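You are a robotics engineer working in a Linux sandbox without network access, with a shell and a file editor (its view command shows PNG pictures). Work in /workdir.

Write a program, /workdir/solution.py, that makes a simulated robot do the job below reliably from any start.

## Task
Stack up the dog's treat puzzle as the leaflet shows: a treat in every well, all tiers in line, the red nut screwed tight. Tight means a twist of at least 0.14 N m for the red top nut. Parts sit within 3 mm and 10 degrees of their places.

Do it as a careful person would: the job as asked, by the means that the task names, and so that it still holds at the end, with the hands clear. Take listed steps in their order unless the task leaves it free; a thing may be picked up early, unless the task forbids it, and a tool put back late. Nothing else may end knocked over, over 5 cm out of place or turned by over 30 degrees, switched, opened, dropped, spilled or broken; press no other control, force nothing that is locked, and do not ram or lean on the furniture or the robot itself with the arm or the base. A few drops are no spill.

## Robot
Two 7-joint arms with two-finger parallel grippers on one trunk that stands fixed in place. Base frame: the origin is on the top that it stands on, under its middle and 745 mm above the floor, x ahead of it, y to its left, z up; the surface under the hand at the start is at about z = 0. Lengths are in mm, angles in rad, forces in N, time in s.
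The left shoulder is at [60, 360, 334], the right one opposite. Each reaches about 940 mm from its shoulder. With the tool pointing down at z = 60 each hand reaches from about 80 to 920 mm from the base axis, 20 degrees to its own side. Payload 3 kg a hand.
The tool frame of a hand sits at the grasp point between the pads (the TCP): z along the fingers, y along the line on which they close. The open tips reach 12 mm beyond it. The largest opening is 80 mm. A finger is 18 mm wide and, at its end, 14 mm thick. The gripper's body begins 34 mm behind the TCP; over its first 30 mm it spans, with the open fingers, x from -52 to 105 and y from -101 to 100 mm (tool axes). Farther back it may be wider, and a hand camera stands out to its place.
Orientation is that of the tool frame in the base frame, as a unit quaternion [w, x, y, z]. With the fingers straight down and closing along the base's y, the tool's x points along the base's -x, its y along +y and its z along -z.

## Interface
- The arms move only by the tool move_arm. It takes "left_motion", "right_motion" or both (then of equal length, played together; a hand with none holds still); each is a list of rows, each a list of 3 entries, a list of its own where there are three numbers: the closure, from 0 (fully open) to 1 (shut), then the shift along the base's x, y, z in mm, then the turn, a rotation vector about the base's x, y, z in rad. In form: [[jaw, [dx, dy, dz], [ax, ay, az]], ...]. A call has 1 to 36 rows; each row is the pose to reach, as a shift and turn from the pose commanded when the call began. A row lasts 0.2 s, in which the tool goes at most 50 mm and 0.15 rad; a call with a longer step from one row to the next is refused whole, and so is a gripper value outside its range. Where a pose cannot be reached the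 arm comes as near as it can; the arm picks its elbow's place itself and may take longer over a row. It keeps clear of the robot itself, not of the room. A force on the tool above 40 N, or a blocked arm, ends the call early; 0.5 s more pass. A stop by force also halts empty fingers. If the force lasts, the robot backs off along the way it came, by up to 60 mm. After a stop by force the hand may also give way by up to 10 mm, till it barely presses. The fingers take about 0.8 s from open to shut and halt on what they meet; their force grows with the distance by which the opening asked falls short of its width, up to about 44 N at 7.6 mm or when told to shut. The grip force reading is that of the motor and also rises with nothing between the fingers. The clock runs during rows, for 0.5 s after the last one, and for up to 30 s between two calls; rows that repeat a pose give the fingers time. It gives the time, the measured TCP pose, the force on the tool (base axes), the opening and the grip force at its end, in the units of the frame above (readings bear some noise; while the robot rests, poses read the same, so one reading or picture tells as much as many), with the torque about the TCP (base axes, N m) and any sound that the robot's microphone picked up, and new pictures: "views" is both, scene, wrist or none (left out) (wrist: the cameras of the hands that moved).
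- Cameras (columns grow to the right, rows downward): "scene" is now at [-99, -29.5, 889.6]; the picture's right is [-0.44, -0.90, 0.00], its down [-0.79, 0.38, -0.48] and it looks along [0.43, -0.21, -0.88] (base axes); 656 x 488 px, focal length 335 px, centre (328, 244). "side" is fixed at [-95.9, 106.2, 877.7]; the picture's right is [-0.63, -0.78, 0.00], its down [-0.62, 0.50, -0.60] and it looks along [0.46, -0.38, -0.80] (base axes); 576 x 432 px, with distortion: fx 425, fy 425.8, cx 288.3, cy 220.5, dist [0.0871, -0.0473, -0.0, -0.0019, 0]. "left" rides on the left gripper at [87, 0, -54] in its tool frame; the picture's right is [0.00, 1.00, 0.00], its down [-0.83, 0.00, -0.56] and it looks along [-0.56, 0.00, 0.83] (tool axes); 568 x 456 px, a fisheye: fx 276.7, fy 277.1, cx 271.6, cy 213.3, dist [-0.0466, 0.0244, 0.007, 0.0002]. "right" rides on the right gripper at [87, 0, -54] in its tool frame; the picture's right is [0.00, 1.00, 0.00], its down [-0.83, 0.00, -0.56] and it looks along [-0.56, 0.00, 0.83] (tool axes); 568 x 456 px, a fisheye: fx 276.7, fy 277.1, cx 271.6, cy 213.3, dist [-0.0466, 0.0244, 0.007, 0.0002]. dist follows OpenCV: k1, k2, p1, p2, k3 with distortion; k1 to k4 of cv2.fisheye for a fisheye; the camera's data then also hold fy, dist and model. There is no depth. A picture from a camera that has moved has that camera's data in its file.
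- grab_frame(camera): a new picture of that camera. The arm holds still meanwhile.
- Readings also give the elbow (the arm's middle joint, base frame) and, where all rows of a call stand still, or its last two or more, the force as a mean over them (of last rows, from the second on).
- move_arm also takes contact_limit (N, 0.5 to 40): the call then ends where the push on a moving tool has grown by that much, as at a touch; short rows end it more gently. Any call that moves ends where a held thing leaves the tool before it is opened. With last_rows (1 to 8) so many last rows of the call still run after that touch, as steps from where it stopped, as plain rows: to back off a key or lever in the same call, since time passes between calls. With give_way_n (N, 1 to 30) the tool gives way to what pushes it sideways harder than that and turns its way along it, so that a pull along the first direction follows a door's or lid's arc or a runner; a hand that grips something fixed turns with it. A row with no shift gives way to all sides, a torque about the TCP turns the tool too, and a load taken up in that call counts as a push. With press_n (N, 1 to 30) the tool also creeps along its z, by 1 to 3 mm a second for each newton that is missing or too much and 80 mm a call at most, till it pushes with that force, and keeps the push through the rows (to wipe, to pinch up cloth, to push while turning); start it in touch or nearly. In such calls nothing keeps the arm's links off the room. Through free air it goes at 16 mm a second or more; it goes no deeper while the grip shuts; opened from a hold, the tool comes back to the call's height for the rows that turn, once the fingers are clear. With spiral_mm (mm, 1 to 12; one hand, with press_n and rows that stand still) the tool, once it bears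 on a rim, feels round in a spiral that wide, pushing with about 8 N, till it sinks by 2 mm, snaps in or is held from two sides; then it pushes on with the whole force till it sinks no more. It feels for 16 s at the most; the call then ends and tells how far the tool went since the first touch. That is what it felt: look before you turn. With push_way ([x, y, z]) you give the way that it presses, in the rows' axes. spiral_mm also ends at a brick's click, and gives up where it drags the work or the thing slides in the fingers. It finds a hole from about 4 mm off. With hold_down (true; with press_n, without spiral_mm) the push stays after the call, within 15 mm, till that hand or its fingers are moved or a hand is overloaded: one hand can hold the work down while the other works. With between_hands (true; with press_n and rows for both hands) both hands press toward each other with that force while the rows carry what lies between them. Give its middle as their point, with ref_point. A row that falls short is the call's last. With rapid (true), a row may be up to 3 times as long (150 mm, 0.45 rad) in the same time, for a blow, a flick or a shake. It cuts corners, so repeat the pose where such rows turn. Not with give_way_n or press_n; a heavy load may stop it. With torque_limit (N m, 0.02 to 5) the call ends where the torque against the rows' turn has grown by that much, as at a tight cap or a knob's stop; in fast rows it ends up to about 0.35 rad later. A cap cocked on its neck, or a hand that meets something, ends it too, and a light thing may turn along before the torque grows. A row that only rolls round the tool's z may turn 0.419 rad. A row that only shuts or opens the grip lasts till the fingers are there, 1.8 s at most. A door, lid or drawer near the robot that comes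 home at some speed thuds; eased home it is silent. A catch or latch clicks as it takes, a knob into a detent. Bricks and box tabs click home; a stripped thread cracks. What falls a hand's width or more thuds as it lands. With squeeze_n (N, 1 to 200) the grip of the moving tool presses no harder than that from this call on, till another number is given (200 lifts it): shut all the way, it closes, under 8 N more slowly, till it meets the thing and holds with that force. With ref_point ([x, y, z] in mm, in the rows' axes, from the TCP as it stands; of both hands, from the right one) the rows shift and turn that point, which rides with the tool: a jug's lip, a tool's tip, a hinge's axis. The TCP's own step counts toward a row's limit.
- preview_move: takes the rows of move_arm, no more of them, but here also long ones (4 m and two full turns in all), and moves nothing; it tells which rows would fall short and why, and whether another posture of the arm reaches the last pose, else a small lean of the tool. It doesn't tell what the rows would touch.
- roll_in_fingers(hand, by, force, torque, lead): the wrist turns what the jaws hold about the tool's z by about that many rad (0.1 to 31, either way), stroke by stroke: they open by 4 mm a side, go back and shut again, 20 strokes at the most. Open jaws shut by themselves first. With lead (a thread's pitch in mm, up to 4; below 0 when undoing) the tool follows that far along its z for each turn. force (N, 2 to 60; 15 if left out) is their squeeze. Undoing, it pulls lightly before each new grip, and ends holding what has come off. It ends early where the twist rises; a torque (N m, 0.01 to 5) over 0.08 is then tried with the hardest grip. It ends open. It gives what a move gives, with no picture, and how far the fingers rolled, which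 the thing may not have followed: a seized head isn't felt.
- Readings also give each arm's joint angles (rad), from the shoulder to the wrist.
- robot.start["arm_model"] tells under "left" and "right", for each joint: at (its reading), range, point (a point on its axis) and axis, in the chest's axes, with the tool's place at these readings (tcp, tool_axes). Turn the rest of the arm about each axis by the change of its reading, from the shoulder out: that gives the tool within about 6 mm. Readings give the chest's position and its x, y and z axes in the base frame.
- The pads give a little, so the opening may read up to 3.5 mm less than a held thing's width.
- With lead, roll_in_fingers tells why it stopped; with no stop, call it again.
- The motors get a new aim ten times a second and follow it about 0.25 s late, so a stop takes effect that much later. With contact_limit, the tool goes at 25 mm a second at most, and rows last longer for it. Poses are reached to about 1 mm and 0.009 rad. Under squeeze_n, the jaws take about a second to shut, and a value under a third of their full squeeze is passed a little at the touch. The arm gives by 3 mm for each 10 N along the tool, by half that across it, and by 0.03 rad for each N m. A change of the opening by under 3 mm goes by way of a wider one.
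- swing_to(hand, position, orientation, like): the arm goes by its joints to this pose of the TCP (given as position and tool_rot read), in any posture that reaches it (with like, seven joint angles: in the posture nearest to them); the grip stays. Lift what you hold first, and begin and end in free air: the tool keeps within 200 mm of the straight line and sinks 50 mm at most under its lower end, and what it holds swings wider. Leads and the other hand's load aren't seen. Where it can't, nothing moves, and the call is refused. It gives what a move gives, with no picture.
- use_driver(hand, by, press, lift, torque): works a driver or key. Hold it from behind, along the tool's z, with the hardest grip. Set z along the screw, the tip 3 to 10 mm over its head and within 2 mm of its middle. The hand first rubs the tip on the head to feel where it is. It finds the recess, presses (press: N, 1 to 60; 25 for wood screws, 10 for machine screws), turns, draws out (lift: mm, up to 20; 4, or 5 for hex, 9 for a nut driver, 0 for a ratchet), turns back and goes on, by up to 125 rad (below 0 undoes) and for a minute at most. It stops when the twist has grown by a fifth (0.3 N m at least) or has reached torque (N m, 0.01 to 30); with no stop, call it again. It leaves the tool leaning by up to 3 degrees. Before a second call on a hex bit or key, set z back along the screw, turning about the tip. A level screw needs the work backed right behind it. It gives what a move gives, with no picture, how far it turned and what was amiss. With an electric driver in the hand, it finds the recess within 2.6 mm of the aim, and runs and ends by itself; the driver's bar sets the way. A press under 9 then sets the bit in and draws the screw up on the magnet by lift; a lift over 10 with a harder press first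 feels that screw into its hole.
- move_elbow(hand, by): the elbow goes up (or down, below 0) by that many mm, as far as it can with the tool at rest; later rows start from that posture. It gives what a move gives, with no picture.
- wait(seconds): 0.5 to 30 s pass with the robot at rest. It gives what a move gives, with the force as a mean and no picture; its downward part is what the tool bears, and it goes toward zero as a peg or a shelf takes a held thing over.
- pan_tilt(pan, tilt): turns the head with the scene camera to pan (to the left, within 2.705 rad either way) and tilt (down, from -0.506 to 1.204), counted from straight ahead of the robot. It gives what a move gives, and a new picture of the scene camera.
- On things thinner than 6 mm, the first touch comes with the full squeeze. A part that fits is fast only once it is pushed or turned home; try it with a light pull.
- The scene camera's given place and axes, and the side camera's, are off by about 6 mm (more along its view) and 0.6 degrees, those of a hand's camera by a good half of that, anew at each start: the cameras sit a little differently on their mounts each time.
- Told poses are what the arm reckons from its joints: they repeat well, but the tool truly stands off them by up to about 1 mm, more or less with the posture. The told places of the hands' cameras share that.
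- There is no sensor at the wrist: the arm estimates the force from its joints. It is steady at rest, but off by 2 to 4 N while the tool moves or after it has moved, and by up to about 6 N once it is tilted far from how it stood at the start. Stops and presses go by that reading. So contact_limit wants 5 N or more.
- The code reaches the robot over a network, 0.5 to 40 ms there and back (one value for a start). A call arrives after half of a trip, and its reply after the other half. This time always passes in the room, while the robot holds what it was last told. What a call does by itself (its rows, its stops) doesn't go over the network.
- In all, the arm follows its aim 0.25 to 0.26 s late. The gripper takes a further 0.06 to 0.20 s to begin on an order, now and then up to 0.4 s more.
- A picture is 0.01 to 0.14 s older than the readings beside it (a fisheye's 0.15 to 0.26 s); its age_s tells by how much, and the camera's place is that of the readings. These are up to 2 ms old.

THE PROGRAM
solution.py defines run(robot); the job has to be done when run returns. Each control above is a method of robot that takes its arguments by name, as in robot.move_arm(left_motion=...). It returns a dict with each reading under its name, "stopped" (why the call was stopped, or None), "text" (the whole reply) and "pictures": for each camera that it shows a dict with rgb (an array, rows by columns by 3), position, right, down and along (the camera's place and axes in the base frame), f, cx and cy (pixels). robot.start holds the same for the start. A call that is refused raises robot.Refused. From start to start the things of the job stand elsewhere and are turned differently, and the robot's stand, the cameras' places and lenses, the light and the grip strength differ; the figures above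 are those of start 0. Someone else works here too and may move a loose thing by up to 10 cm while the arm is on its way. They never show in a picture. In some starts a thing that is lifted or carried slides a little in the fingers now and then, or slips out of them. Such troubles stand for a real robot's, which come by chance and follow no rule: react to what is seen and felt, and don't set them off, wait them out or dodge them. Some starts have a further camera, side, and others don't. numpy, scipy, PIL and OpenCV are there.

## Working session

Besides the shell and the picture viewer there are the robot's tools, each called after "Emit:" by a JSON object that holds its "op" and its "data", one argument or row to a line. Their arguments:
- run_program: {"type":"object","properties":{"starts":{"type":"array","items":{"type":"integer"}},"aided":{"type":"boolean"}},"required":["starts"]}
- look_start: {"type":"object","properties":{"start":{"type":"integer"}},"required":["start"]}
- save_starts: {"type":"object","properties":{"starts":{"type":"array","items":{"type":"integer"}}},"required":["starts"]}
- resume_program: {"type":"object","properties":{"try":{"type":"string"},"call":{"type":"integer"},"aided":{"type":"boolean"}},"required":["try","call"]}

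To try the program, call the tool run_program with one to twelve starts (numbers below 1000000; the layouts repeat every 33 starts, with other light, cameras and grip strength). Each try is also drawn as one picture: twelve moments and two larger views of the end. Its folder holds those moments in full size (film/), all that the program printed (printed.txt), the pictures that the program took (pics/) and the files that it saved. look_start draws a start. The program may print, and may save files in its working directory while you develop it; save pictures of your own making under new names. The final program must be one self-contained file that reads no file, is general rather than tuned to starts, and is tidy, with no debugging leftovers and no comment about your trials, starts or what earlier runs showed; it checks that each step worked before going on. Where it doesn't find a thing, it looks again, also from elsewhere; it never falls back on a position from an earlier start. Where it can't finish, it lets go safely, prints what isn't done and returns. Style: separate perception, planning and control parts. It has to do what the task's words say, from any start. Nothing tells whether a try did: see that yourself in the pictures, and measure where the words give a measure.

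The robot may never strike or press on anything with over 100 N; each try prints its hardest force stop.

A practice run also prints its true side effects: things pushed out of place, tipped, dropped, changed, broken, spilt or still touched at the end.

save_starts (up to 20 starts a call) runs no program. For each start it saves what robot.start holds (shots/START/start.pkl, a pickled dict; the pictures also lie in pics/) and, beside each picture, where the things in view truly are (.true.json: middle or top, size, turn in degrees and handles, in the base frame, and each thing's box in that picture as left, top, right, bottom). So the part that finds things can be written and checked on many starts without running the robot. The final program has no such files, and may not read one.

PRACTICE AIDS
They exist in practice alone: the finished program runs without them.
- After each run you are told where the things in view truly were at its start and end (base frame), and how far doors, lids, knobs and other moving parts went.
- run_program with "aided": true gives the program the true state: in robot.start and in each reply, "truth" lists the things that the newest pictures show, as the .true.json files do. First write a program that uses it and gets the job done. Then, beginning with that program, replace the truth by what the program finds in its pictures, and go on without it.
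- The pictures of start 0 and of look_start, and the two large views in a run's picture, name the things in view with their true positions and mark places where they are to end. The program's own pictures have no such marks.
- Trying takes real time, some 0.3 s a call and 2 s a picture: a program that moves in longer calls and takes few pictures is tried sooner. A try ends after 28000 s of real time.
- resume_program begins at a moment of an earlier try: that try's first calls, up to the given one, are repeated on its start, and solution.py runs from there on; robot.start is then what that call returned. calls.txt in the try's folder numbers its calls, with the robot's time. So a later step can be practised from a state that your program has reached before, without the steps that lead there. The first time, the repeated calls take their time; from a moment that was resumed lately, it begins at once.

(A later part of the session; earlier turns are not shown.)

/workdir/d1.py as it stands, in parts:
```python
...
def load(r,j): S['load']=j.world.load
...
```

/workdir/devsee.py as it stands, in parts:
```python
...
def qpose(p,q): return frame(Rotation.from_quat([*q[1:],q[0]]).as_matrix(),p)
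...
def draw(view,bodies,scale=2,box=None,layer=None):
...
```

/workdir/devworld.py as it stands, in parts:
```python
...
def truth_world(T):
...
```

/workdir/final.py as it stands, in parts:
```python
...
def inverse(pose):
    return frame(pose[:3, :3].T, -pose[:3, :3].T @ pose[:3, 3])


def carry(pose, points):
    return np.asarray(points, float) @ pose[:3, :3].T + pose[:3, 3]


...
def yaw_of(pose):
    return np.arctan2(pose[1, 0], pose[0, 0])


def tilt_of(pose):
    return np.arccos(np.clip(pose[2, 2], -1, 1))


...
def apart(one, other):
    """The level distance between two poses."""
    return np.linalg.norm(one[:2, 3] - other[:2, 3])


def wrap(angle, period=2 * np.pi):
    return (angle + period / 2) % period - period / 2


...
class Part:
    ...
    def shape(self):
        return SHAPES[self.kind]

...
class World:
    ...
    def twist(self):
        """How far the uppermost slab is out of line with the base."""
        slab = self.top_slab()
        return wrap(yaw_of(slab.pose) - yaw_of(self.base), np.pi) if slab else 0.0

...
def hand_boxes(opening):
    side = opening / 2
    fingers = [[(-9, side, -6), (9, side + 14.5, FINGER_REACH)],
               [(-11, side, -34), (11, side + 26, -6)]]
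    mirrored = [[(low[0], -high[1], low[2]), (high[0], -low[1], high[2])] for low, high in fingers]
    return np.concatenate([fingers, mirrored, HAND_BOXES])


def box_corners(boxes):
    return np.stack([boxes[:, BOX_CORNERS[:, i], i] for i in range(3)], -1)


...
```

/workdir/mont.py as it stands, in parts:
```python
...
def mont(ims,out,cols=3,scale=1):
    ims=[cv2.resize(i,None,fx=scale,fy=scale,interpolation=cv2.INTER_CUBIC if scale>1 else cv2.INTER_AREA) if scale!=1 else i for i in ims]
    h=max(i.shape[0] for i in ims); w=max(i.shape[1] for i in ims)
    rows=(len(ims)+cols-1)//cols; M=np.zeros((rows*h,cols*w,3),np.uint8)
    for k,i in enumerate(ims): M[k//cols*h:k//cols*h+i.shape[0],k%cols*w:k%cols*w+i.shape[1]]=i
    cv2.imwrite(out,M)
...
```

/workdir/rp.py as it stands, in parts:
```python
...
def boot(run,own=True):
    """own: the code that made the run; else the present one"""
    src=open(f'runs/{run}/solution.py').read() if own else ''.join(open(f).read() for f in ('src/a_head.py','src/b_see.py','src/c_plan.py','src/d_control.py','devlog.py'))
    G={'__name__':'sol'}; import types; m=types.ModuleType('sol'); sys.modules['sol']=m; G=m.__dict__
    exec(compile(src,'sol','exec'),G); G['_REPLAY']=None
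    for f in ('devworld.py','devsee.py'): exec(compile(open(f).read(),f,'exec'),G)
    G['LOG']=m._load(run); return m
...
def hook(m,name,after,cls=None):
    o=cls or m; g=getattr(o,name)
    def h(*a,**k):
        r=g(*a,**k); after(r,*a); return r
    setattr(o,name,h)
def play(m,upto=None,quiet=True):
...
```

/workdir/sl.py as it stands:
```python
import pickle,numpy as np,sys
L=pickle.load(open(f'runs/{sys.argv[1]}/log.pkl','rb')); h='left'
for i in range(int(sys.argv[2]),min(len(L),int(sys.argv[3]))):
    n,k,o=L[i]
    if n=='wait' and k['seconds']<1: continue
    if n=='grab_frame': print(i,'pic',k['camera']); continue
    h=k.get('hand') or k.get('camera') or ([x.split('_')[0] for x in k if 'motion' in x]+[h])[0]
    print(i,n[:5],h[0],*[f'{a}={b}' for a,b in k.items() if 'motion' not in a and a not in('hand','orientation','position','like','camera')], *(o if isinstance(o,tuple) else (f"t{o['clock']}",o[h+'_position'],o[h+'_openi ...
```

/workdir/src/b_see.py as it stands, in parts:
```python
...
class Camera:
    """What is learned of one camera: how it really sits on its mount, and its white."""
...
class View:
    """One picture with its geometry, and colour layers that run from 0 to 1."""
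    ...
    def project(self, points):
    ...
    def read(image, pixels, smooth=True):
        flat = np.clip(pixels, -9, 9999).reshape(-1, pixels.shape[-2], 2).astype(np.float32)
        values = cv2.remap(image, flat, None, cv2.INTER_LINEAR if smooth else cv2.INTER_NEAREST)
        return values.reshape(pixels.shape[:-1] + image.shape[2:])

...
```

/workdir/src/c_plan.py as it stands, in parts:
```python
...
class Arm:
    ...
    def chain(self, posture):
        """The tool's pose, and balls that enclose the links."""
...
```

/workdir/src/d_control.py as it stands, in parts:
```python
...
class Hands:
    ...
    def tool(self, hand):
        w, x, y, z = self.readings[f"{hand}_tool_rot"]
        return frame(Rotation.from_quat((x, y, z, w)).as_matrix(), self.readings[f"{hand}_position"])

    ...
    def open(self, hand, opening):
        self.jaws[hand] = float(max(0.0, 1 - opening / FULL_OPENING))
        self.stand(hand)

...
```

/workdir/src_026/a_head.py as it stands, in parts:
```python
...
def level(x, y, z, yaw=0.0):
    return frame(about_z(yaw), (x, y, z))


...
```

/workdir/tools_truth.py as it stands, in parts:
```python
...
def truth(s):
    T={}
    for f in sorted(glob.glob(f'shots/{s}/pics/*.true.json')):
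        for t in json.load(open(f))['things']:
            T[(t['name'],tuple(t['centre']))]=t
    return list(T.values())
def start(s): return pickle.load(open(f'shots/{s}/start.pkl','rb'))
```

```bash
cd /workdir; cat > z.py <<'E'
from rp import *
import sys
m=boot(sys.argv[1],own=True); P=print
f=lambda v,k=0:'['+' '.join(f'{x:.{k}f}' for x in v)+']'
def after(r,load,view):
    if not load.part.shape.half: return
    T=[t for t in m.R.truth if load.part.kind in t['name'].split()]
    H=view.tool@load.in_hand
    P(len(m.R.log),load.part.kind,'tool z',f(np.degrees(view.tool[:3,2]),1),'est',f(H[:3,3],1),'tilt',round(np.degrees(m.tilt_of(H)),1),'yaw',round(np.degrees(m.yaw_of(H)),1),'inhand',f(load.in_hand[:3,3],1),f(np.degrees(load.in_hand[:3,2]),1), 'true',T and (T[0]['centre'],T[0]['tilt'],T[0]['yaw']))
hook(m,'follow_load',after)
def fs(r,world,views):
    B=[t for t in m.R.truth if t['name']=='puzzle base']
    P('   ',len(m.R.log),'stack',r,f(world.base[:2,3],1),round(np.degrees(m.yaw_of(world.base)),1),'twist',round(np.degrees(world.twist()),1),'true',B and (B[0]['centre'][:2],B[0]['yaw']))
hook(m,'follow_stack',fs)
play(m)
E
python3 z.py 026_start53
```

```text
    49 stack True [358.1 -264.1] 135.4 twist 0.0 true ([357.0, -265.0], -45.0)
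    58 stack True [358.1 -264.5] 135.3 twist 0.0 true ([357.0, -265.0], -45.0)
    71 stack True [359.8 -265.4] 135.2 twist 0.0 true ([357.0, -265.0], -45.0)
    80 stack True [359.7 -265.5] 135.2 twist 0.0 true ([357.0, -265.0], -45.0)
94 teal tool z [-10.4 10.6 -55.3] est [420.4 -204.4 172.5] tilt 0.3 yaw 135.8 inhand [26.7 0.6 14.9] [14.5 0.1 -55.4] true ([420.0, -205.0, 172.0], 3, -44.0)
    94 stack True [357.4 -265.4] 135.2 twist 0.0 true ([357.0, -265.0], -45.0)
    132 stack True [358.0 -264.0] 135.2 twist 0.2 true ([357.0, -265.0], -45.0)
    141 stack True [358.2 -264.1] 135.2 twist 0.1 true ([357.0, -265.0], -45.0)
    154 stack True [360.3 -266.0] 135.4 twist -0.1 true ([357.0, -265.0], -45.0)
    163 stack True [360.4 -266.0] 135.4 twist 0.0 true ([357.0, -265.0], -45.0)
176 orange tool z [0.0 -0.3 -57.3] est [421.9 -205.8 172.0] tilt 0.3 yaw 135.6 inhand [40.9 -0.8 8.9] [0.1 0.4 -57.3] true ([420.0, -204.0, 172.0], 5, -44.0)
    176 stack True [360.4 -266.4] 135.4 twist -0.2 true ([357.0, -265.0], -45.0)
188 orange tool z [1.2 -6.1 -57.0] est [359.2 -266.5 183.7] tilt 5.1 yaw 139.9 inhand [40.7 -0.7 10.1] [0.8 0.8 -57.3] true ([357.0, -265.0, 184.0], 4, -40.0)
192 orange tool z [-0.8 0.5 -57.3] est [167.3 -144.6 67.4] tilt 1.2 yaw -30.3 inhand [39.2 0.8 9.9] [1.2 1.1 -57.3] true ([168.0, -146.0, 68.0], 4, 150.0)
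211 orange tool z [0.2 0.2 -57.3] est [421.5 -206.8 172.0] tilt 0.3 yaw 136.1 inhand [40.6 -0.9 6.5] [0.3 -0.2 -57.3] true ([420.0, -205.0, 172.0], 0, -44.0)
    211 stack True [360.4 -266.9] 135.4 twist -0.1 true ([357.0, -265.0], -45.0)
    232 stack True [359.3 -267.7] 135.3 twist -3.2 true ([358.0, -265.0], -45.0)
    241 stack True [359.6 -267.8] 135.2 twist -3.3 true ([358.0, -265.0], -45.0)
    286 stack True [357.5 -266.1] 135.2 twist -3.4 true ([358.0, -265.0], -45.0)
    295 stack True [357.5 -266.1] 135.1 twist -3.2 true ([358.0, -265.0], -45.0)
309 purple tool z [-0.1 0.0 -57.3] est [419.2 -205.9 172.1] tilt 0.0 yaw 135.1 inhand [37.4 1.0 6.7] [0.1 -0.0 -57.3] true ([419.0, -207.0, 172.0], 0, -45.0)
    309 stack True [358.6 -265.0] 135.1 twist -3.3 true ([358.0, -265.0], -45.0)
321 purple tool z [-0.8 0.5 -57.3] est [356.7 -263.6 184.7] tilt 3.8 yaw 133.9 inhand [38.0 1.1 4.4] [-2.9 -0.1 -57.2] true ([357.0, -265.0, 185.0], 4, -46.0)
325 purple tool z [-2.6 1.4 -57.2] est [379.5 -101.2 66.4] tilt 0.3 yaw -30.2 inhand [39.2 -0.4 4.5] [-3.3 0.1 -57.2] true ([378.0, -100.0, 67.0], 0, 150.0)
343 purple tool z [0.0 -0.0 -57.3] est [419.9 -204.9 172.4] tilt 0.2 yaw 134.6 inhand [-37.4 -0.8 6.7] [-0.2 -0.0 -57.3] true ([419.0, -204.0, 173.0], 1, -46.0)
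    343 stack True [359.0 -266.9] 135.6 twist -4.2 true ([357.0, -265.0], -45.0)
    384 stack True [358.6 -266.7] 135.2 twist 0.2 true ([357.0, -265.0], -45.0)
    393 stack True [358.4 -266.8] 134.8 twist 0.7 true ([357.0, -265.0], -45.0)
    396 stack True [357.1 -265.6] 135.1 twist 0.4 true ([357.0, -265.0], -45.0)
    432 stack True [359.8 -266.4] 134.6 twist 0.5 true ([357.0, -265.0], -45.0)
    441 stack True [360.1 -265.9] 134.9 twist 0.6 true ([357.0, -265.0], -45.0)
    444 stack True [359.6 -266.1] 135.4 twist 0.0 true ([357.0, -265.0], -45.0)
458 yellow tool z [0.1 -0.0 -57.3] est [419.3 -205.9 168.7] tilt 0.3 yaw 135.4 inhand [-14.0 0.6 8.9] [-0.2 -0.0 -57.3] true ([420.0, -205.0, 167.0], 0, -45.0)
    458 stack True [356.4 -267.0] 141.3 twist -6.1 true ([357.0, -265.0], -45.0)
    482 stack True [356.5 -264.9] 134.7 twist 6.5 true ([357.0, -265.0], -45.0)
```

```bash
cd /workdir; python3 sl.py 026_start53 206 220 | cut -c1-190; python3 sl.py 026_start53 305 322 | cut -c1-190; grep -c "did not slide" runs/02*/printed.txt | grep -v ':0'; cat > z2.py <<'E'
import pickle,glob,numpy as np,sys
for d in sorted(glob.glob('runs/02[0-9]*')):
    try: L=pickle.load(open(d+'/log.pkl','rb'))
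    except Exception: continue
    out=[];cur=None
    for i,(n,k,o) in enumerate(L):
        if n=='move_arm' and k.get('contact_limit')==14:
            if cur is None:
                h=[x for x in k if 'motion' in x][0].split('_')[0]
                B=[t for e in L[:i][::-1] if isinstance(e[2],dict) for t in e[2].get('truth') or [] if t['name']=='puzzle base'][:1]
                off=np.hypot(*(np.array(o[h+'_position'][:2])-B[0]['centre'][:2])) if B else -1
                cur=[h[0],off,0,i]
        elif n=='move_arm' and k.get('spiral_mm')==5: cur[2]+=1
        elif n!='wait' and cur: out.append(f'{cur[0]}{cur[1]:.0f}:{cur[2]}'); cur=None
    if out: print(d[5:],*out)
E
python3 z2.py
```

```text
206 move_ l t362.1 [201.2, -164.4, 112.1] 53.5 34.4 [1.5, -0.4, -2.8]  
207 move_ l t363.1 [250.1, -115.2, 111.4] 53.5 34.7 [1.5, -0.9, -2.7]  
208 swing l t368.6 [392.0, -179.0, 178.3] 53.5 35.2 [1.6, -2.0, -3.6]  
210 pic left
211 move_ l t371.0 [331.3, -238.6, 168.5] 53.5 35.1 [0.6, -1.5, -4.0]  
212 move_ l contact_limit=14 t373.2 [330.4, -238.1, 137.9] 53.5 34.2 [-0.1, -1.5, -2.1] stopped in row 2 (left hand): the force on the tool changed by as much 
213 move_ l press_n=8 spiral_mm=5 t387.5 [331.9, -237.5, 83.1] 53.5 34.6 [0.3, 0.6, -1.9] stopped in row 3 (left hand): it sank and bears again, or is held from 
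214 move_ l contact_limit=14 t388.2 [331.8, -237.6, 83.1] 53.5 34.7 [-0.4, 1.3, 1.0]  
215 move_ l t389.1 [331.9, -237.4, 81.0] 63.6 0.1 [0.4, 0.4, -1.1]  
216 move_ l t390.6 [330.9, -237.2, 188.3] 63.6 0.1 [2.4, -1.1, -3.5]  
218 pic left
219 swing l t397.9 [486.1, -144.6, 114.7] 63.6 0.0 [1.4, -0.6, -1.1]  
305 move_ l t524.2 [229.9, -33.7, 112.2] 53.5 35.4 [0.6, -0.1, -2.1]  
306 swing l t526.8 [445.3, -233.5, 178.9] 53.5 35.0 [0.4, 0.1, -2.8]  
308 pic left
309 move_ l t529.2 [384.6, -292.1, 168.2] 53.5 35.4 [0.8, -0.7, -3.3]  
310 move_ l contact_limit=14 t532.2 [383.4, -291.7, 118.6] 53.5 34.9 [-0.5, -0.8, -3.2] stopped in row 3 (left hand): the force on the tool changed by as much 
311 move_ l press_n=8 spiral_mm=5 t549.4 [382.4, -291.4, 114.9] 53.5 34.3 [-1.2, 3.4, 8.4]  
312 move_ l contact_limit=14 t550.4 [382.4, -291.5, 114.8] 53.5 34.9 [1.6, 0.6, 0.3] stopped in row 1 (left hand): the force on the tool changed by as much 
313 move_ l press_n=8 spiral_mm=5 t557.6 [382.2, -291.5, 113.4] 53.5 34.7 [-1.3, 1.8, 0.9] stopped in row 3 (left hand): it sank and bears again, or is held from 
314 move_ l contact_limit=14 t558.7 [382.2, -291.6, 113.3] 53.5 35.2 [-1.2, 1.7, 1.0] stopped in row 1 (left hand): the force on the tool changed by as much 
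315 move_ l press_n=8 spiral_mm=5 t566.1 [382.1, -291.8, 111.8] 53.5 35.4 [0.6, 2.1, 1.8] stopped in row 3 (left hand): it sank and bears again, or is held from 
316 move_ l contact_limit=14 t567.3 [382.1, -291.9, 111.7] 53.5 34.9 [0.7, 2.1, 0.8] stopped in row 1 (left hand): the force on the tool changed by as much 
317 move_ l press_n=8 spiral_mm=5 t571.7 [382.0, -292.0, 110.6] 53.5 34.6 [1.0, 1.2, -0.8] stopped in row 3 (left hand): it sank and bears again, or is held from 
318 move_ l t573.0 [382.4, -291.7, 188.8] 53.5 35.0 [-0.1, -1.0, -3.8]  
320 pic left
321 swing l t579.5 [345.7, -82.2, 153.1] 53.5 34.6 [0.6, -2.3, -1.8]  
runs/024_start23/printed.txt:1
runs/026_start53/printed.txt:2
020_start19 r55:0 l28:0 l37:0 r3:0
020_start31 r30:0 l39:0 l39:0
020_start4 r31:1 l37:0 l39:0 r3:0
020_start7 r30:0 l37:1 l38:0
021_start1 r29:0
021_start3 r30:0 r30:0 l39:0
021_start4 r31:0
022_start13 r31:0 l36:0 l40:0 r16:0
022_start15 r31:0 l38:0 l37:0 l1:0
022_start18 r30:0 l37:0 l42:0 r3:0
022_start2 r30:0 l37:2 l37:0 r28:0
022_start31 r31:0 l39:0 l39:0 r47:1
022_start7 r30:0 l38:1 l38:0 r16:0
023_start13 l29:0
023_start19 l29:0
023_start3 l29:0 l39:0 l39:0 l45:0
023_start6 r32:1
023_start8 l30:0
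024_start16 r29:0
024_start20 r30:0
024_start21 r30:0
024_start23 r29:0 l39:4 l37:0
025_start0 r29:0
025_start2 r31:0
025_start7 l29:0 l31:0
026_start12 l29:0 l38:1 r40:0 r38:0
026_start3 r30:0 l39:0
026_start34 r31:1 l39:0 l39:0 r29:0
026_start38 r31:0 l41:0 l40:0 r16:0
026_start49 r30:0 l38:0 l41:0 r3:0
026_start53 r30:0 l38:4 l38:1 l37:4 l39:0 r14:0
026_start6 r32:0 l38:0 l37:0 l53:0
026_start9 l31:0 l38:1 l38:0 l1:1
```

```bash
cd /workdir; cat > z2.py <<'E'
import pickle,glob,numpy as np,sys
from scipy.spatial.transform import Rotation as Ro
np.set_printoptions(precision=1,suppress=True,linewidth=200)
def R(o,h): w,x,y,z=o[h+'_tool_rot']; return Ro.from_quat((x,y,z,w))
for d in sorted(glob.glob('runs/02[0-9]*')):
    try: L=pickle.load(open(d+'/log.pkl','rb'))
    except Exception: continue
    cur=None; grip=None
    for i,(n,k,o) in enumerate(L):
        if n=='move_arm' and k.get('squeeze_n')==200 and isinstance(o,dict):
            h=[x for x in k if 'motion' in x][0].split('_')[0]; M=R(o,h).as_matrix(); grip=(i,np.degrees(np.arcsin(M[2,1])),np.degrees(np.arcsin(M[2,0])))
        if n=='move_arm' and k.get('contact_limit')==14:
            if cur is None:
                h=[x for x in k if 'motion' in x][0].split('_')[0]
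                tr=[e[2]['truth'] for e in L[:i][::-1] if isinstance(e[2],dict) and e[2].get('truth')][:1]
                held=[t for t in tr[0] if t['centre'][2]>150 and 'leaflet' not in t['name']] if tr else []
                cur=[h,R(L[i-1][2],h),[],i,grip,[(t['name'][:6],t['tilt']) for t in held]]
        elif n=='move_arm' and k.get('spiral_mm')==5: cur[2].append(np.degrees((R(o,cur[0])*cur[1].inv()).as_rotvec()))
        elif n!='wait' and cur:
            if cur[2] or abs(cur[4][1])>1 or any(t>1 for _,t in cur[5]): print(d[5:],cur[3],cur[0][0],f'grip roll {cur[4][1]:.1f} pitch {cur[4][2]:.0f}',cur[5],*cur[2])
            cur=None
E
python3 z2.py
```

```text
020_start31 108 r grip roll 4.0 pitch 21 [('teal p', 0)]
020_start4 114 r grip roll 2.5 pitch 18 [('teal p', 5)] [-1.2  0.9 -0.8]
020_start7 221 l grip roll 0.3 pitch 0 [('orange', 0)] [-0.3  0.5  0.6]
021_start1 120 r grip roll 6.7 pitch 13 [('teal p', 0)]
021_start4 110 r grip roll 2.8 pitch 17 [('teal p', 4)]
022_start13 138 r grip roll 4.8 pitch 19 [('teal p', 0)]
022_start15 96 r grip roll -2.8 pitch 9 [('teal p', 1)]
022_start18 94 r grip roll 2.7 pitch 18 [('teal p', 5)]
022_start2 161 l grip roll 4.7 pitch -0 [('orange', 5)] [-2.2 -0.7  0.4] [-2.3  0.6 -3.3]
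022_start2 336 r grip roll 10.7 pitch -0 [('yellow', 0)]
022_start31 96 r grip roll 5.3 pitch 21 [('teal p', 1)]
022_start31 320 r grip roll -4.8 pitch 0 [('yellow', 3)] [-0.1 -0.4  1.5]
022_start7 170 l grip roll 0.0 pitch 0 [('orange', 0)] [ 0.   0.4 -0.3]
023_start3 145 l grip roll 15.9 pitch 0 [('orange', 1)]
023_start3 187 l grip roll -0.1 pitch -0 [('purple', 180)]
023_start3 238 l grip roll 13.8 pitch -2 [('yellow', 179)]
023_start6 92 r grip roll -0.1 pitch 15 [('teal p', 1)] [-0.3 -0.5  0.6]
024_start20 48 r grip roll 4.6 pitch 15 [('teal p', 4)]
024_start21 49 r grip roll 3.5 pitch 10 [('teal p', 1)]
024_start23 65 l grip roll -4.6 pitch 0 [('orange', 4)] [0.2 1.  2.3] [0.1 2.2 1.3] [0.2 2.3 1.6] [0.4 2.4 0.9]
025_start7 99 l grip roll 0.2 pitch 15 [('purple', 179)]
026_start12 176 l grip roll -0.2 pitch 0 [('orange', 0)] [ 0.3  0.3 -3.6]
026_start34 95 r grip roll 7.4 pitch 12 [('teal p', 9)] [-0.3  0.1 -0.5]
026_start38 298 l grip roll 10.2 pitch 2 [('purple', 0)]
026_start38 407 r grip roll -3.3 pitch -6 [('yellow', 0)]
026_start53 95 r grip roll 2.7 pitch 15 [('teal p', 3)]
026_start53 177 l grip roll 4.8 pitch -0 [('orange', 5)] [-4.3 -0.3  0.8] [-4.8 -0.6  1.9] [-5.6 -0.8  4.6] [-5.9 -0.8  5. ]
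026_start53 212 l grip roll -0.2 pitch 0 [('orange', 0)] [ 0.9 -0.  -3.4]
026_start53 310 l grip roll -0.2 pitch -0 [('purple', 0)] [-0.1  0.  -0.5] [ 0.2  0.2 -0.5] [ 0.4  0.4 -1. ] [ 0.2  0.4 -1.2]
026_start6 333 l grip roll 4.8 pitch -0 [('yellow', 5)]
026_start9 188 l grip roll 0.1 pitch -0 [('orange', 0)] [-0.2  0.1  1.2]
026_start9 419 l grip roll 1.0 pitch -5 [('yellow', 4)] [-0.9  0.7  2.6]
```

```bash
cd /workdir; cat > z.py <<'E'
from rp import *
import sys,cv2
run=sys.argv[1]
m=boot(run,own=True); P=print
f=lambda v,k=0:'['+' '.join(f'{x:.{k}f}' for x in v)+']'
F=m.fit; ims=[]
def fit(bodies,views,*a,**k):
    F(bodies,views,*a,**k)
    if sys._getframe(1).f_code.co_name=='follow_stack' and len(bodies)==2:
        B=[t for t in m.R.truth if t['name']=='puzzle base']; b,t=bodies
        e=m.wrap(np.degrees(m.yaw_of(b.pose))-B[0]['yaw'],180) if B else 0
        if (abs(e)>1.5 and b.quality>.3 and b.seen>.25) or len(sys.argv)>2: P(run,len(m.R.log),f'base q{b.quality:.2f} seen{b.seen:.2f} yawerr {e:.1f} off {m.apart(b.pose,t.pose):.1f} top q{t.quality:.2f}')
        if abs(e)>3: ims.append(m.draw(b.views[-1],[b,t],scale=2))
m.fit=fit
play(m)
if ims: cv2.imwrite('v/a.png',ims[0])
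E
python3 z.py 026_start53 1
```

```text
026_start53 132 base q0.69 seen0.68 yawerr 0.2 off 0.4 top q0.81
026_start53 141 base q0.70 seen0.66 yawerr 0.2 off 0.3 top q0.81
026_start53 154 base q0.76 seen0.70 yawerr 0.4 off 0.3 top q0.81
026_start53 163 base q0.75 seen0.69 yawerr 0.4 off 0.4 top q0.80
026_start53 176 base q0.26 seen0.17 yawerr -0.1 off 2.0 top q0.74
026_start53 211 base q0.32 seen0.18 yawerr -0.1 off 2.0 top q0.75
026_start53 232 base q0.59 seen0.82 yawerr 0.3 off 1.5 top q0.86
026_start53 241 base q0.65 seen0.82 yawerr 0.2 off 0.9 top q0.73
026_start53 286 base q0.89 seen0.48 yawerr 0.2 off 0.3 top q0.89
026_start53 295 base q0.95 seen0.48 yawerr 0.1 off 0.4 top q0.87
026_start53 309 base q0.00 seen0.00 yawerr 0.1 off 1.6 top q0.92
026_start53 343 base q0.70 seen0.43 yawerr 0.6 off 1.1 top q0.82
026_start53 384 base q0.66 seen0.78 yawerr 0.2 off 0.7 top q0.79
026_start53 393 base q0.68 seen0.80 yawerr -0.2 off 1.2 top q0.84
026_start53 396 base q0.77 seen0.69 yawerr 0.1 off 0.7 top q0.73
026_start53 432 base q0.85 seen0.48 yawerr -0.4 off 0.7 top q0.85
026_start53 441 base q0.89 seen0.47 yawerr -0.1 off 0.1 top q0.83
026_start53 444 base q0.77 seen0.57 yawerr 0.4 off 1.3 top q0.74
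026_start53 458 base q0.45 seen0.31 yawerr 6.3 off 2.7 top q0.91
026_start53 482 base q0.79 seen0.51 yawerr -0.3 off 0.6 top q0.92
```

View /workdir/v/a.png

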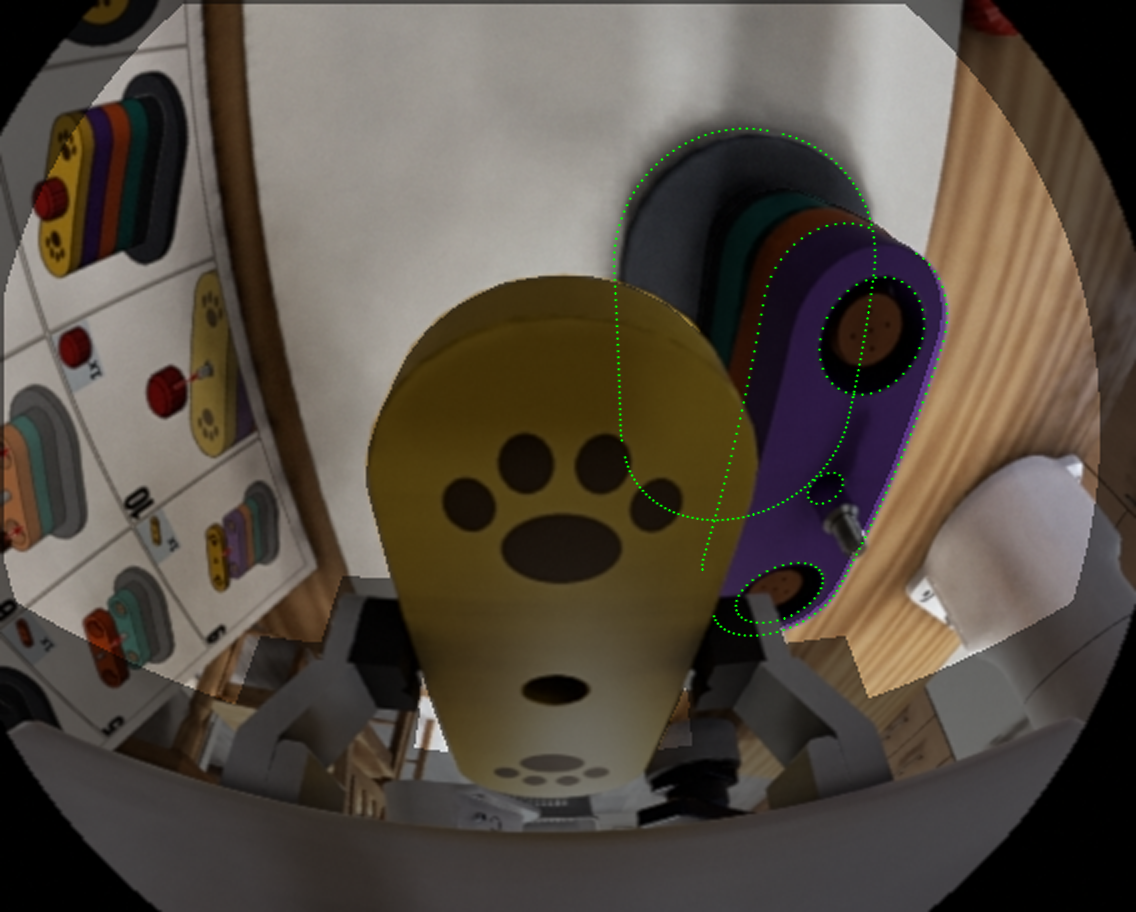

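```bash
cd /workdir; python3 sl.py 026_start49 274 284 | cut -c1-260; cat > z.py <<'E'
from rp import *
m=boot('026_start49',own=True); P=print
play(m,upto=280)
w=m.JOB.world; P('leaflet',w.leaflet[:3,3],np.degrees(m.yaw_of(w.leaflet)),'board',w.board[:3,3],np.degrees(m.yaw_of(w.board)))
for i in (277,278):
    n,k,o=m.LOG[i]; h=k.get('hand','right')
    T=m.qpose(o[h+'_position'],o[h+'_tool_rot']); C=m.carry(m.inverse(w.leaflet)@T,m.box_corners(m.hand_boxes(o[h+'_opening'])).reshape(-1,3))
    P(i,h,'tool z',T[:3,2],'far corner',C[C[:,1].argmax()],'tcp',m.carry(m.inverse(w.leaflet),T[:3,3]),o[h+'_wrist_force'])
    L=m.JOB.planner.arms[h].chain(o[h+'_joint angles'])[1]; P(np.c_[m.carry(m.inverse(w.leaflet),L[:,:3]),L[:,3]])
    P(o['text'][:600])
E
python3 z.py; cat mont.py; ls runs/026_start49/film
```

```text
274 move_ l contact_limit=9.0 t427.8 [223.6, -320.3, 19.9] 39.4 0.0 [-0.7, 0.1, 0.5]  
275 move_ l squeeze_n=5 t430.1 [223.6, -320.3, 19.9] 23.1 7.0 [-0.6, 0.3, 0.2]  
276 move_ l t431.4 [234.7, -299.9, 103.5] 23.1 7.2 [0.0, -0.3, -0.6]  
277 move_ l t432.9 [304.8, -300.3, 182.6] 23.1 6.9 [-0.8, 0.1, -0.9]  
278 swing l t434.9 [658.9, -46.6, 380.5] 23.1 6.7 [-1.9, -2.4, -0.5] stopped (left hand): the force on the tool passed its limit at 40 N (t 
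279 swing l t437.0 [392.6, -303.9, 170.5] 23.1 6.8 [0.3, 1.2, 1.1]  
281 pic left
282 move_ l t439.2 [394.0, -302.0, 140.8] 23.1 6.5 [-0.5, 0.2, 0.3]  
-- end of log
leaflet [ 562.2 -129.1    0.1] -45.253090491494 board [ 399.2 -222.5   10. ] 135.01046822285517
277 right tool z [ 0. -0. -1.] far corner [ 197.3 -591.3  475.4] tcp [ 214.6 -694.9  367.7] [0.8, 0.1, -1.2]
[[-169.4 -464.8  333.9   62. ]
 [-209.6 -573.7  333.9   62. ]
 [-228.4 -504.9  446.5   68. ]
 [-260.9 -492.9  540.4   68. ]
 [-201.4 -466.2  659.8   62. ]
 [-240.5 -558.2  658.    62. ]
 [ -97.5 -565.3  688.1   62. ]
 [  11.6 -610.6  634.    60. ]
 [ 151.7 -614.7  574.1   55. ]
 [ 113.3 -707.   574.    55. ]
 [ 213.7 -694.6  599.5   55. ]
 [ 214.  -694.7  529.5   55. ]]
clock: 432.9
left_position: [304.8, -300.3, 182.6]
left_tool_rot: [-0.115, -0.495, 0.859, -0.064]
left_wrist_force: [-0.8, 0.1, -0.9]
left_moment: [0.02, 0.05, -0.05]
left_opening: 23.1
left_gripper_force: 6.9
left_joint angles: [0.258, 1.068, 1.201, 1.651, -0.942, 0.967, -3.576]
left_elbow: [322.1, 210.9, 460.1]
right_position: [219.7, -770.8, 367.7]
right_tool_rot: [0.001, 0.197, 0.98, -0.002]
right_wrist_force: [0.8, 0.1, -1.2]
right_moment: [-0.16, -0.07, -0.25]
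right_opening: 33.7
right_gripper_force: 0.1
right_joint angles: [-1.143, -0.353, -0.052, 2.353, -0.019, 1.136, -0.789]
right_elb
278 left tool z [ 0.3 -0.  -1. ] far corner [-12.4 223.5 428.5] tcp [  9.5 126.8 380.4] [-1.9, -2.4, -0.5]
[[-732.3   36.3  333.9   62. ]
 [-669.4  -61.1  333.9   62. ]
 [-656.4   16.4  441.6   68. ]
 [-619.3   40.3  531.3   68. ]
 [-512.1  111.9  574.9   62. ]
 [-502.9   14.8  597.    62. ]
 [-381.3   86.6  635.2   62. ]
 [-255.7   90.8  601.7   60. ]
 [-116.   144.7  573.5   55. ]
 [-117.4   46.3  555.8   55. ]
 [ -35.2   87.1  605.3   55. ]
 [ -21.6   99.1  537.7   55. ]]
clock: 434.9
left_position: [658.9, -46.6, 380.5]
left_tool_rot: [-0.049, 0.895, -0.426, 0.12]
left_wrist_force: [-1.9, -2.4, -0.5]
left_moment: [0.05, -0.02, -0.09]
left_opening: 23.1
left_gripper_force: 6.7
left_joint angles: [0.216, 0.457, 0.525, 1.436, -0.415, 1.114, -3.208]
left_elbow: [250.1, 276.1, 586.2]
right_position: [219.4, -770.9, 367.7]
right_tool_rot: [0.001, 0.197, 0.98, -0.002]
right_wrist_force: [-0.5, -0.8, -1.9]
right_moment: [-0.09, -0.13, -0.33]
right_opening: 33.7
right_gripper_force: 0.1
right_joint angles: [-1.143, -0.353, -0.052, 2.353, -0.019, 1.136, -0.789]
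right_el
import cv2,sys,numpy as np
def mont(ims,out,cols=3,scale=1):
    ims=[cv2.resize(i,None,fx=scale,fy=scale,interpolation=cv2.INTER_CUBIC if scale>1 else cv2.INTER_AREA) if scale!=1 else i for i in ims]
    h=max(i.shape[0] for i in ims); w=max(i.shape[1] for i in ims)
    rows=(len(ims)+cols-1)//cols; M=np.zeros((rows*h,cols*w,3),np.uint8)
    for k,i in enumerate(ims): M[k//cols*h:k//cols*h+i.shape[0],k%cols*w:k%cols*w+i.shape[1]]=i
    cv2.imwrite(out,M)
if __name__=='__main__':
    mont([cv2.imread(f) for f in sys.argv[4:]],sys.argv[1],int(sys.argv[2]),float(sys.argv[3]))
00_0s.png
01_29s.png
02_95s.png
03_119s.png
04_151s.png
05_188s.png
06_250s.png
07_312s.png
08_387s.png
09_480s.png
10_638s.png
11_795s.png
```

```bash
cd /workdir; python3 mont.py v/a.png 3 0.62 shots/16/pics/000_scene.png shots/0/pics/000_scene.png shots/3/pics/000_scene.png shots/7/pics/000_scene.png shots/11/pics/000_scene.png shots/20/pics/000_scene.png shots/25/pics/000_scene.png shots/29/pics/000_scene.png runs/026_start49/film/08_387s.png
```

```text
(no output)
```

View /workdir/v/a.png

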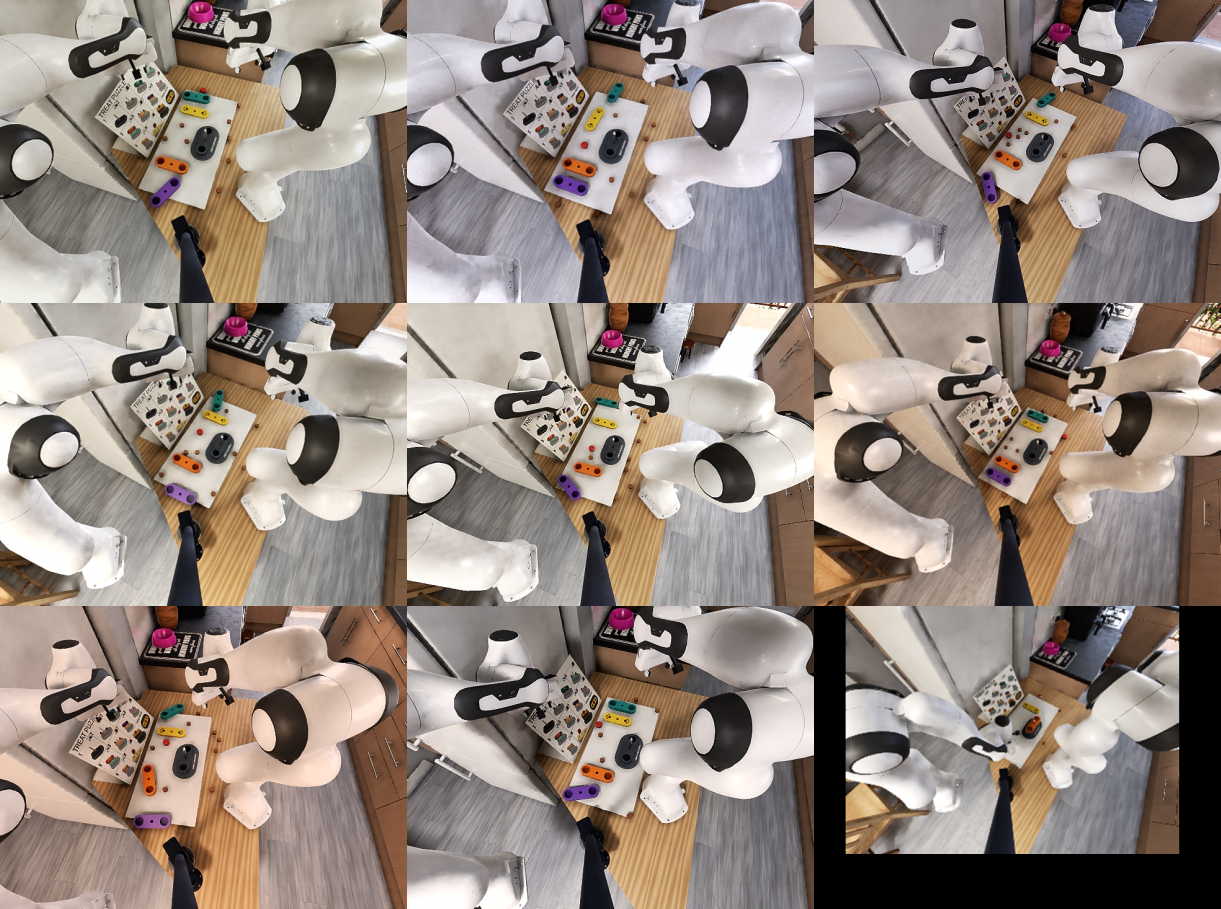

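```bash
cd /workdir; cat > z.py <<'E'
import sys,numpy as np,cv2
for f in ('src/a_head.py','src/b_see.py','src/c_plan.py','devworld.py'): exec(compile(open(f).read(),f,'exec'))
from tools_truth import truth,start
from mont import mont
np.set_printoptions(precision=0,suppress=True,linewidth=200)
ims=[]
for s in range(33):
    w=truth_world(truth(s)); B=level(*w.board[:2,3],0,np.radians(-45)+wrap(yaw_of(w.board)+np.radians(45),np.pi))
    st=start(s); L=inverse(B)@w.leaflet
    if s%3==0: print(s,'board',B[:2,3],round(np.degrees(yaw_of(B)),1),'leaflet',L[:2,3],round(np.degrees(yaw_of(L)),1),'left tcp',carry(inverse(B),st['left_position']))
    if s in (11,3):
        v=View(st['pictures']['scene'],Camera())
        for z in (-745,0):
            xs,ys=np.meshgrid(np.arange(-1300,1101,4.),np.arange(1000,-801,-4.))
            im=v.read(v.rgb,v.project(carry(B,np.stack([xs,ys,0*xs+z],-1))))[...,::-1].copy()
            for k in range(-1200,1101,200):
                cv2.line(im,((k+1300)//4,0),((k+1300)//4,999),(0,0,255) if k==0 else (255,0,0),1); cv2.line(im,(0,(1000-k)//4),(999,(1000-k)//4),(0,0,255) if k==0 else (255,0,0),1)
            ims.append(im)
mont(ims,'v/a.png',2)
E
python3 z.py
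```

```text
0 board [ 400. -223.] -45.0 leaflet [ 59. 182.] 0.0 left tcp [ 20. 207. 328.]
3 board [ 400. -223.] -45.0 leaflet [ 53. 183.] 0.0 left tcp [-92. 212. 331.]
6 board [ 400. -223.] -45.0 leaflet [ 49. 178.] 0.0 left tcp [  9. 307. 345.]
9 board [ 400. -223.] -45.0 leaflet [ 49. 178.] 0.0 left tcp [-78. 196. 294.]
12 board [ 400. -223.] -45.0 leaflet [ 49. 178.] 0.0 left tcp [ 55. 230. 309.]
15 board [ 400. -223.] -45.0 leaflet [ 49. 178.] 0.0 left tcp [-21. 235. 278.]
18 board [ 400. -223.] -45.0 leaflet [ 49. 178.] 0.0 left tcp [-14. 238. 342.]
21 board [ 400. -223.] -45.0 leaflet [ 49. 178.] 0.0 left tcp [ -9. 231. 317.]
24 board [ 400. -223.] -45.0 leaflet [ 49. 178.] 0.0 left tcp [ -3. 224. 351.]
27 board [ 400. -223.] -45.0 leaflet [ 49. 178.] 0.0 left tcp [ -8. 230. 350.]
30 board [ 400. -223.] -45.0 leaflet [ 60. 180.] -2.0 left tcp [ -3. 225. 278.]
```

View /workdir/v/a.png

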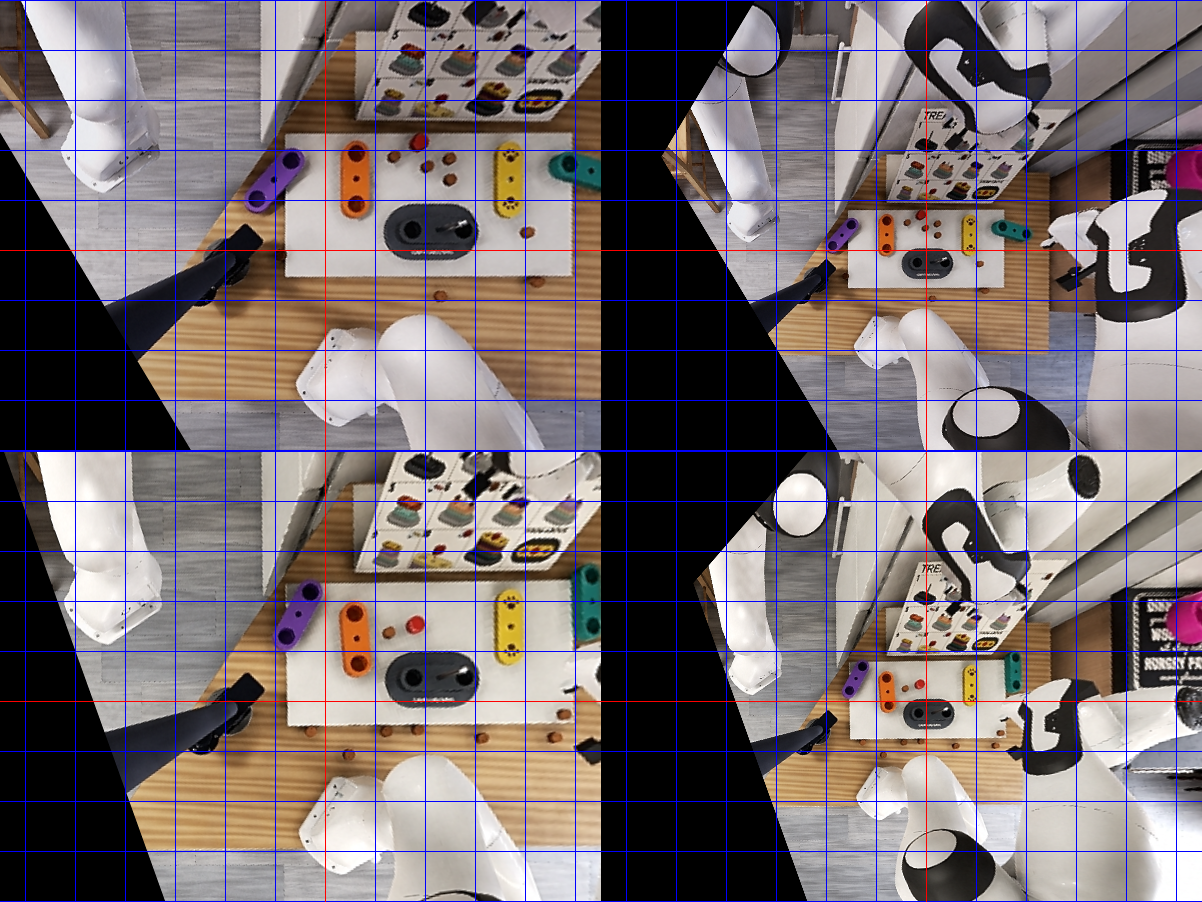

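```bash
cd /workdir; timeout 300 python3 -u why.py 026_start3 | head -30; cat runs/026_start3/printed.txt | uniq -c | head -30
```

```text
230 NOROUTE right 0
     [286 -59 89] [0.6 -0.4 -0.7] [2.1 0.3 -0.9 2.6 -0.8 0.7 -0.6] room [35 35] links [10 -28]
     [203 -176 171] [-0.5 -0.8 -0.4] [-0.2 0.4 1.1 2.5 -0.2 1.7 -2.9] room [35 35] links [5 -33]
232 NOROUTE right 0
     [286 -59 89] [0.6 -0.4 -0.7] [2.1 0.3 -0.9 2.6 -0.8 0.7 -0.6] room [35 35] links [10 -28]
     [218 -134 171] [-0.8 -0.5 -0.4] [0.6 0.2 0.2 2.4 0.2 1.7 -3.0] room [35 35] links [38 0]
234 NOROUTE right 0
     [286 -59 89] [0.6 -0.4 -0.7] [2.1 0.3 -0.9 2.6 -0.8 0.7 -0.6] room [35 35] links [10 -28]
     [246 -106 171] [-0.8 -0.5 -0.4] [0.7 0.3 0.1 2.2 0.2 1.7 -3.0] room [35 35] links [34 -4]
236 NOROUTE right 0
     [286 -59 89] [0.6 -0.4 -0.7] [2.1 0.3 -0.9 2.6 -0.8 0.7 -0.6] room [35 35] links [10 -28]
     [175 -149 171] [-0.8 -0.5 -0.4] [0.4 0.1 0.4 2.5 0.2 1.6 -3.0] room [35 35] links [30 -8]
238 NOROUTE right 0
     [286 -59 89] [0.6 -0.4 -0.7] [2.1 0.3 -0.9 2.6 -0.8 0.7 -0.6] room [35 35] links [10 -28]
     [213 -87 171] [-0.9 -0.0 -0.4] [0.9 0.2 -0.3 2.5 0.6 1.6 -2.9] room [35 35] links [42 39]
240 NOROUTE right 0
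     [286 -59 89] [0.6 -0.4 -0.7] [2.1 0.3 -0.9 2.6 -0.8 0.7 -0.6] room [35 35] links [10 -28]
     [218 -106 171] [-0.8 -0.5 -0.4] [0.7 0.3 0.1 2.3 0.3 1.7 -3.0] room [35 35] links [22 -16]
242 NOROUTE right 0
     [286 -59 89] [0.6 -0.4 -0.7] [2.1 0.3 -0.9 2.6 -0.8 0.7 -0.6] room [35 35] links [10 -28]
     [241 -59 171] [-0.9 0.0 -0.4] [0.5 0.3 0.2 2.3 0.6 1.6 -2.8] room [35 35] links [42 38]
244 NOROUTE right 0
     [286 -59 89] [0.6 -0.4 -0.7] [2.1 0.3 -0.9 2.6 -0.8 0.7 -0.6] room [35 35] links [10 -28]
     [246 -78 171] [-0.8 -0.5 -0.4] [0.8 0.4 0.1 2.2 0.3 1.7 -3.0] room [35 35] links [16 -22]
246 NOROUTE right 0
     [286 -59 89] [0.6 -0.4 -0.7] [2.1 0.3 -0.9 2.6 -0.8 0.7 -0.6] room [35 35] links [10 -28]
     [246 -41 171] [-0.8 0.5 -0.4] [0.2 0.1 0.4 2.6 1.0 1.3 -2.7] room [35 35] links [42 42]
248 NOROUTE right 0
     [286 -59 89] [0.6 -0.4 -0.7] [2.1 0.3 -0.9 2.6 -0.8 0.7 -0.6] room [35 35] links [10 -28]
     [203 -55 171] [-0.8 0.5 -0.4] [-0.2 0.1 0.8 2.7 1.0 1.3 -2.7] room [35 35] links [42 42]
      1 experiment middrop
      1    (slip injected) 51
      1 Trying again: the teal tier is not between the fingers
      1 65 studied teal [('[453 -284 34]', 1)] true [([454.0, -284.0, 34.0], 1, 131.0)]
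      1    (slip injected) 102
      1 Trying again: the orange tier is not between the fingers
      1 116 studied orange [('[368 -162 28]', 16)] true [([369.0, -163.0, 28.0], 15, -45.0)]
      1 126-135 laid orange (was 15)
      1    !144 move_arm stopped in row 4 (left hand): the held thing left the tool; the commanded pose is now the measured one
      1 Trying again: the orange tier is not between the fingers
      1 160 studied orange [('[225 -138 21]', 0)] true [([226.0, -139.0, 21.0], 0, 31.0)]
      1    (slip injected) 200
      1 Trying again: the purple tier is not between the fingers
      1 214 studied purple [('[381 -127 21]', 180)] true [([381.0, -128.0, 21.0], 180, -37.0)]
     27 Trying again: the right arm finds no way to its goal
      1 Giving up: no try succeeded
     21 Trying again: the right arm finds no way to its goal
      1 324-343 laid purple (was 180)
      1 Not done: the purple tier is not in its place; the yellow cover is not in its place; the red nut is not in its place
      1 S13 1.0. r 1.0. r
      1 MB 281 real 1876 s; cpu 344 calls 344Traceback (most recent call last):
  File "/workdir/why.py", line 28, in <module>
    play(m)
    ~~~~^^^
  File "/workdir/rp.py", line 29, in play
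    try: m.run(Off(),m.LOG[:upto])
         ~~~~~^^^^^^^^^^^^^^^^^^^^
  File "sol", line 2375, in run
  File "sol", line 2290, in run
  File "sol", line 1816, in work
  File "sol", line 1823, in persist
  File "sol", line 1839, in advance
  File "sol", line 2419, in lay
  File "sol", line 2108, in lay_down
  File "sol", line 1871, in travel
  File "sol", line 1881, in swing
  File "/workdir/why.py", line 9, in route
    arm=s.arms[hand]; P(len(m.R.log),'NOROUTE',hand,len(refused))
                      ~^^^^^^^^^^^^^^^^^^^^^^^^^^^^^^^^^^^^^^^^^^
BrokenPipeError: [Errno 32] Broken pipe
```

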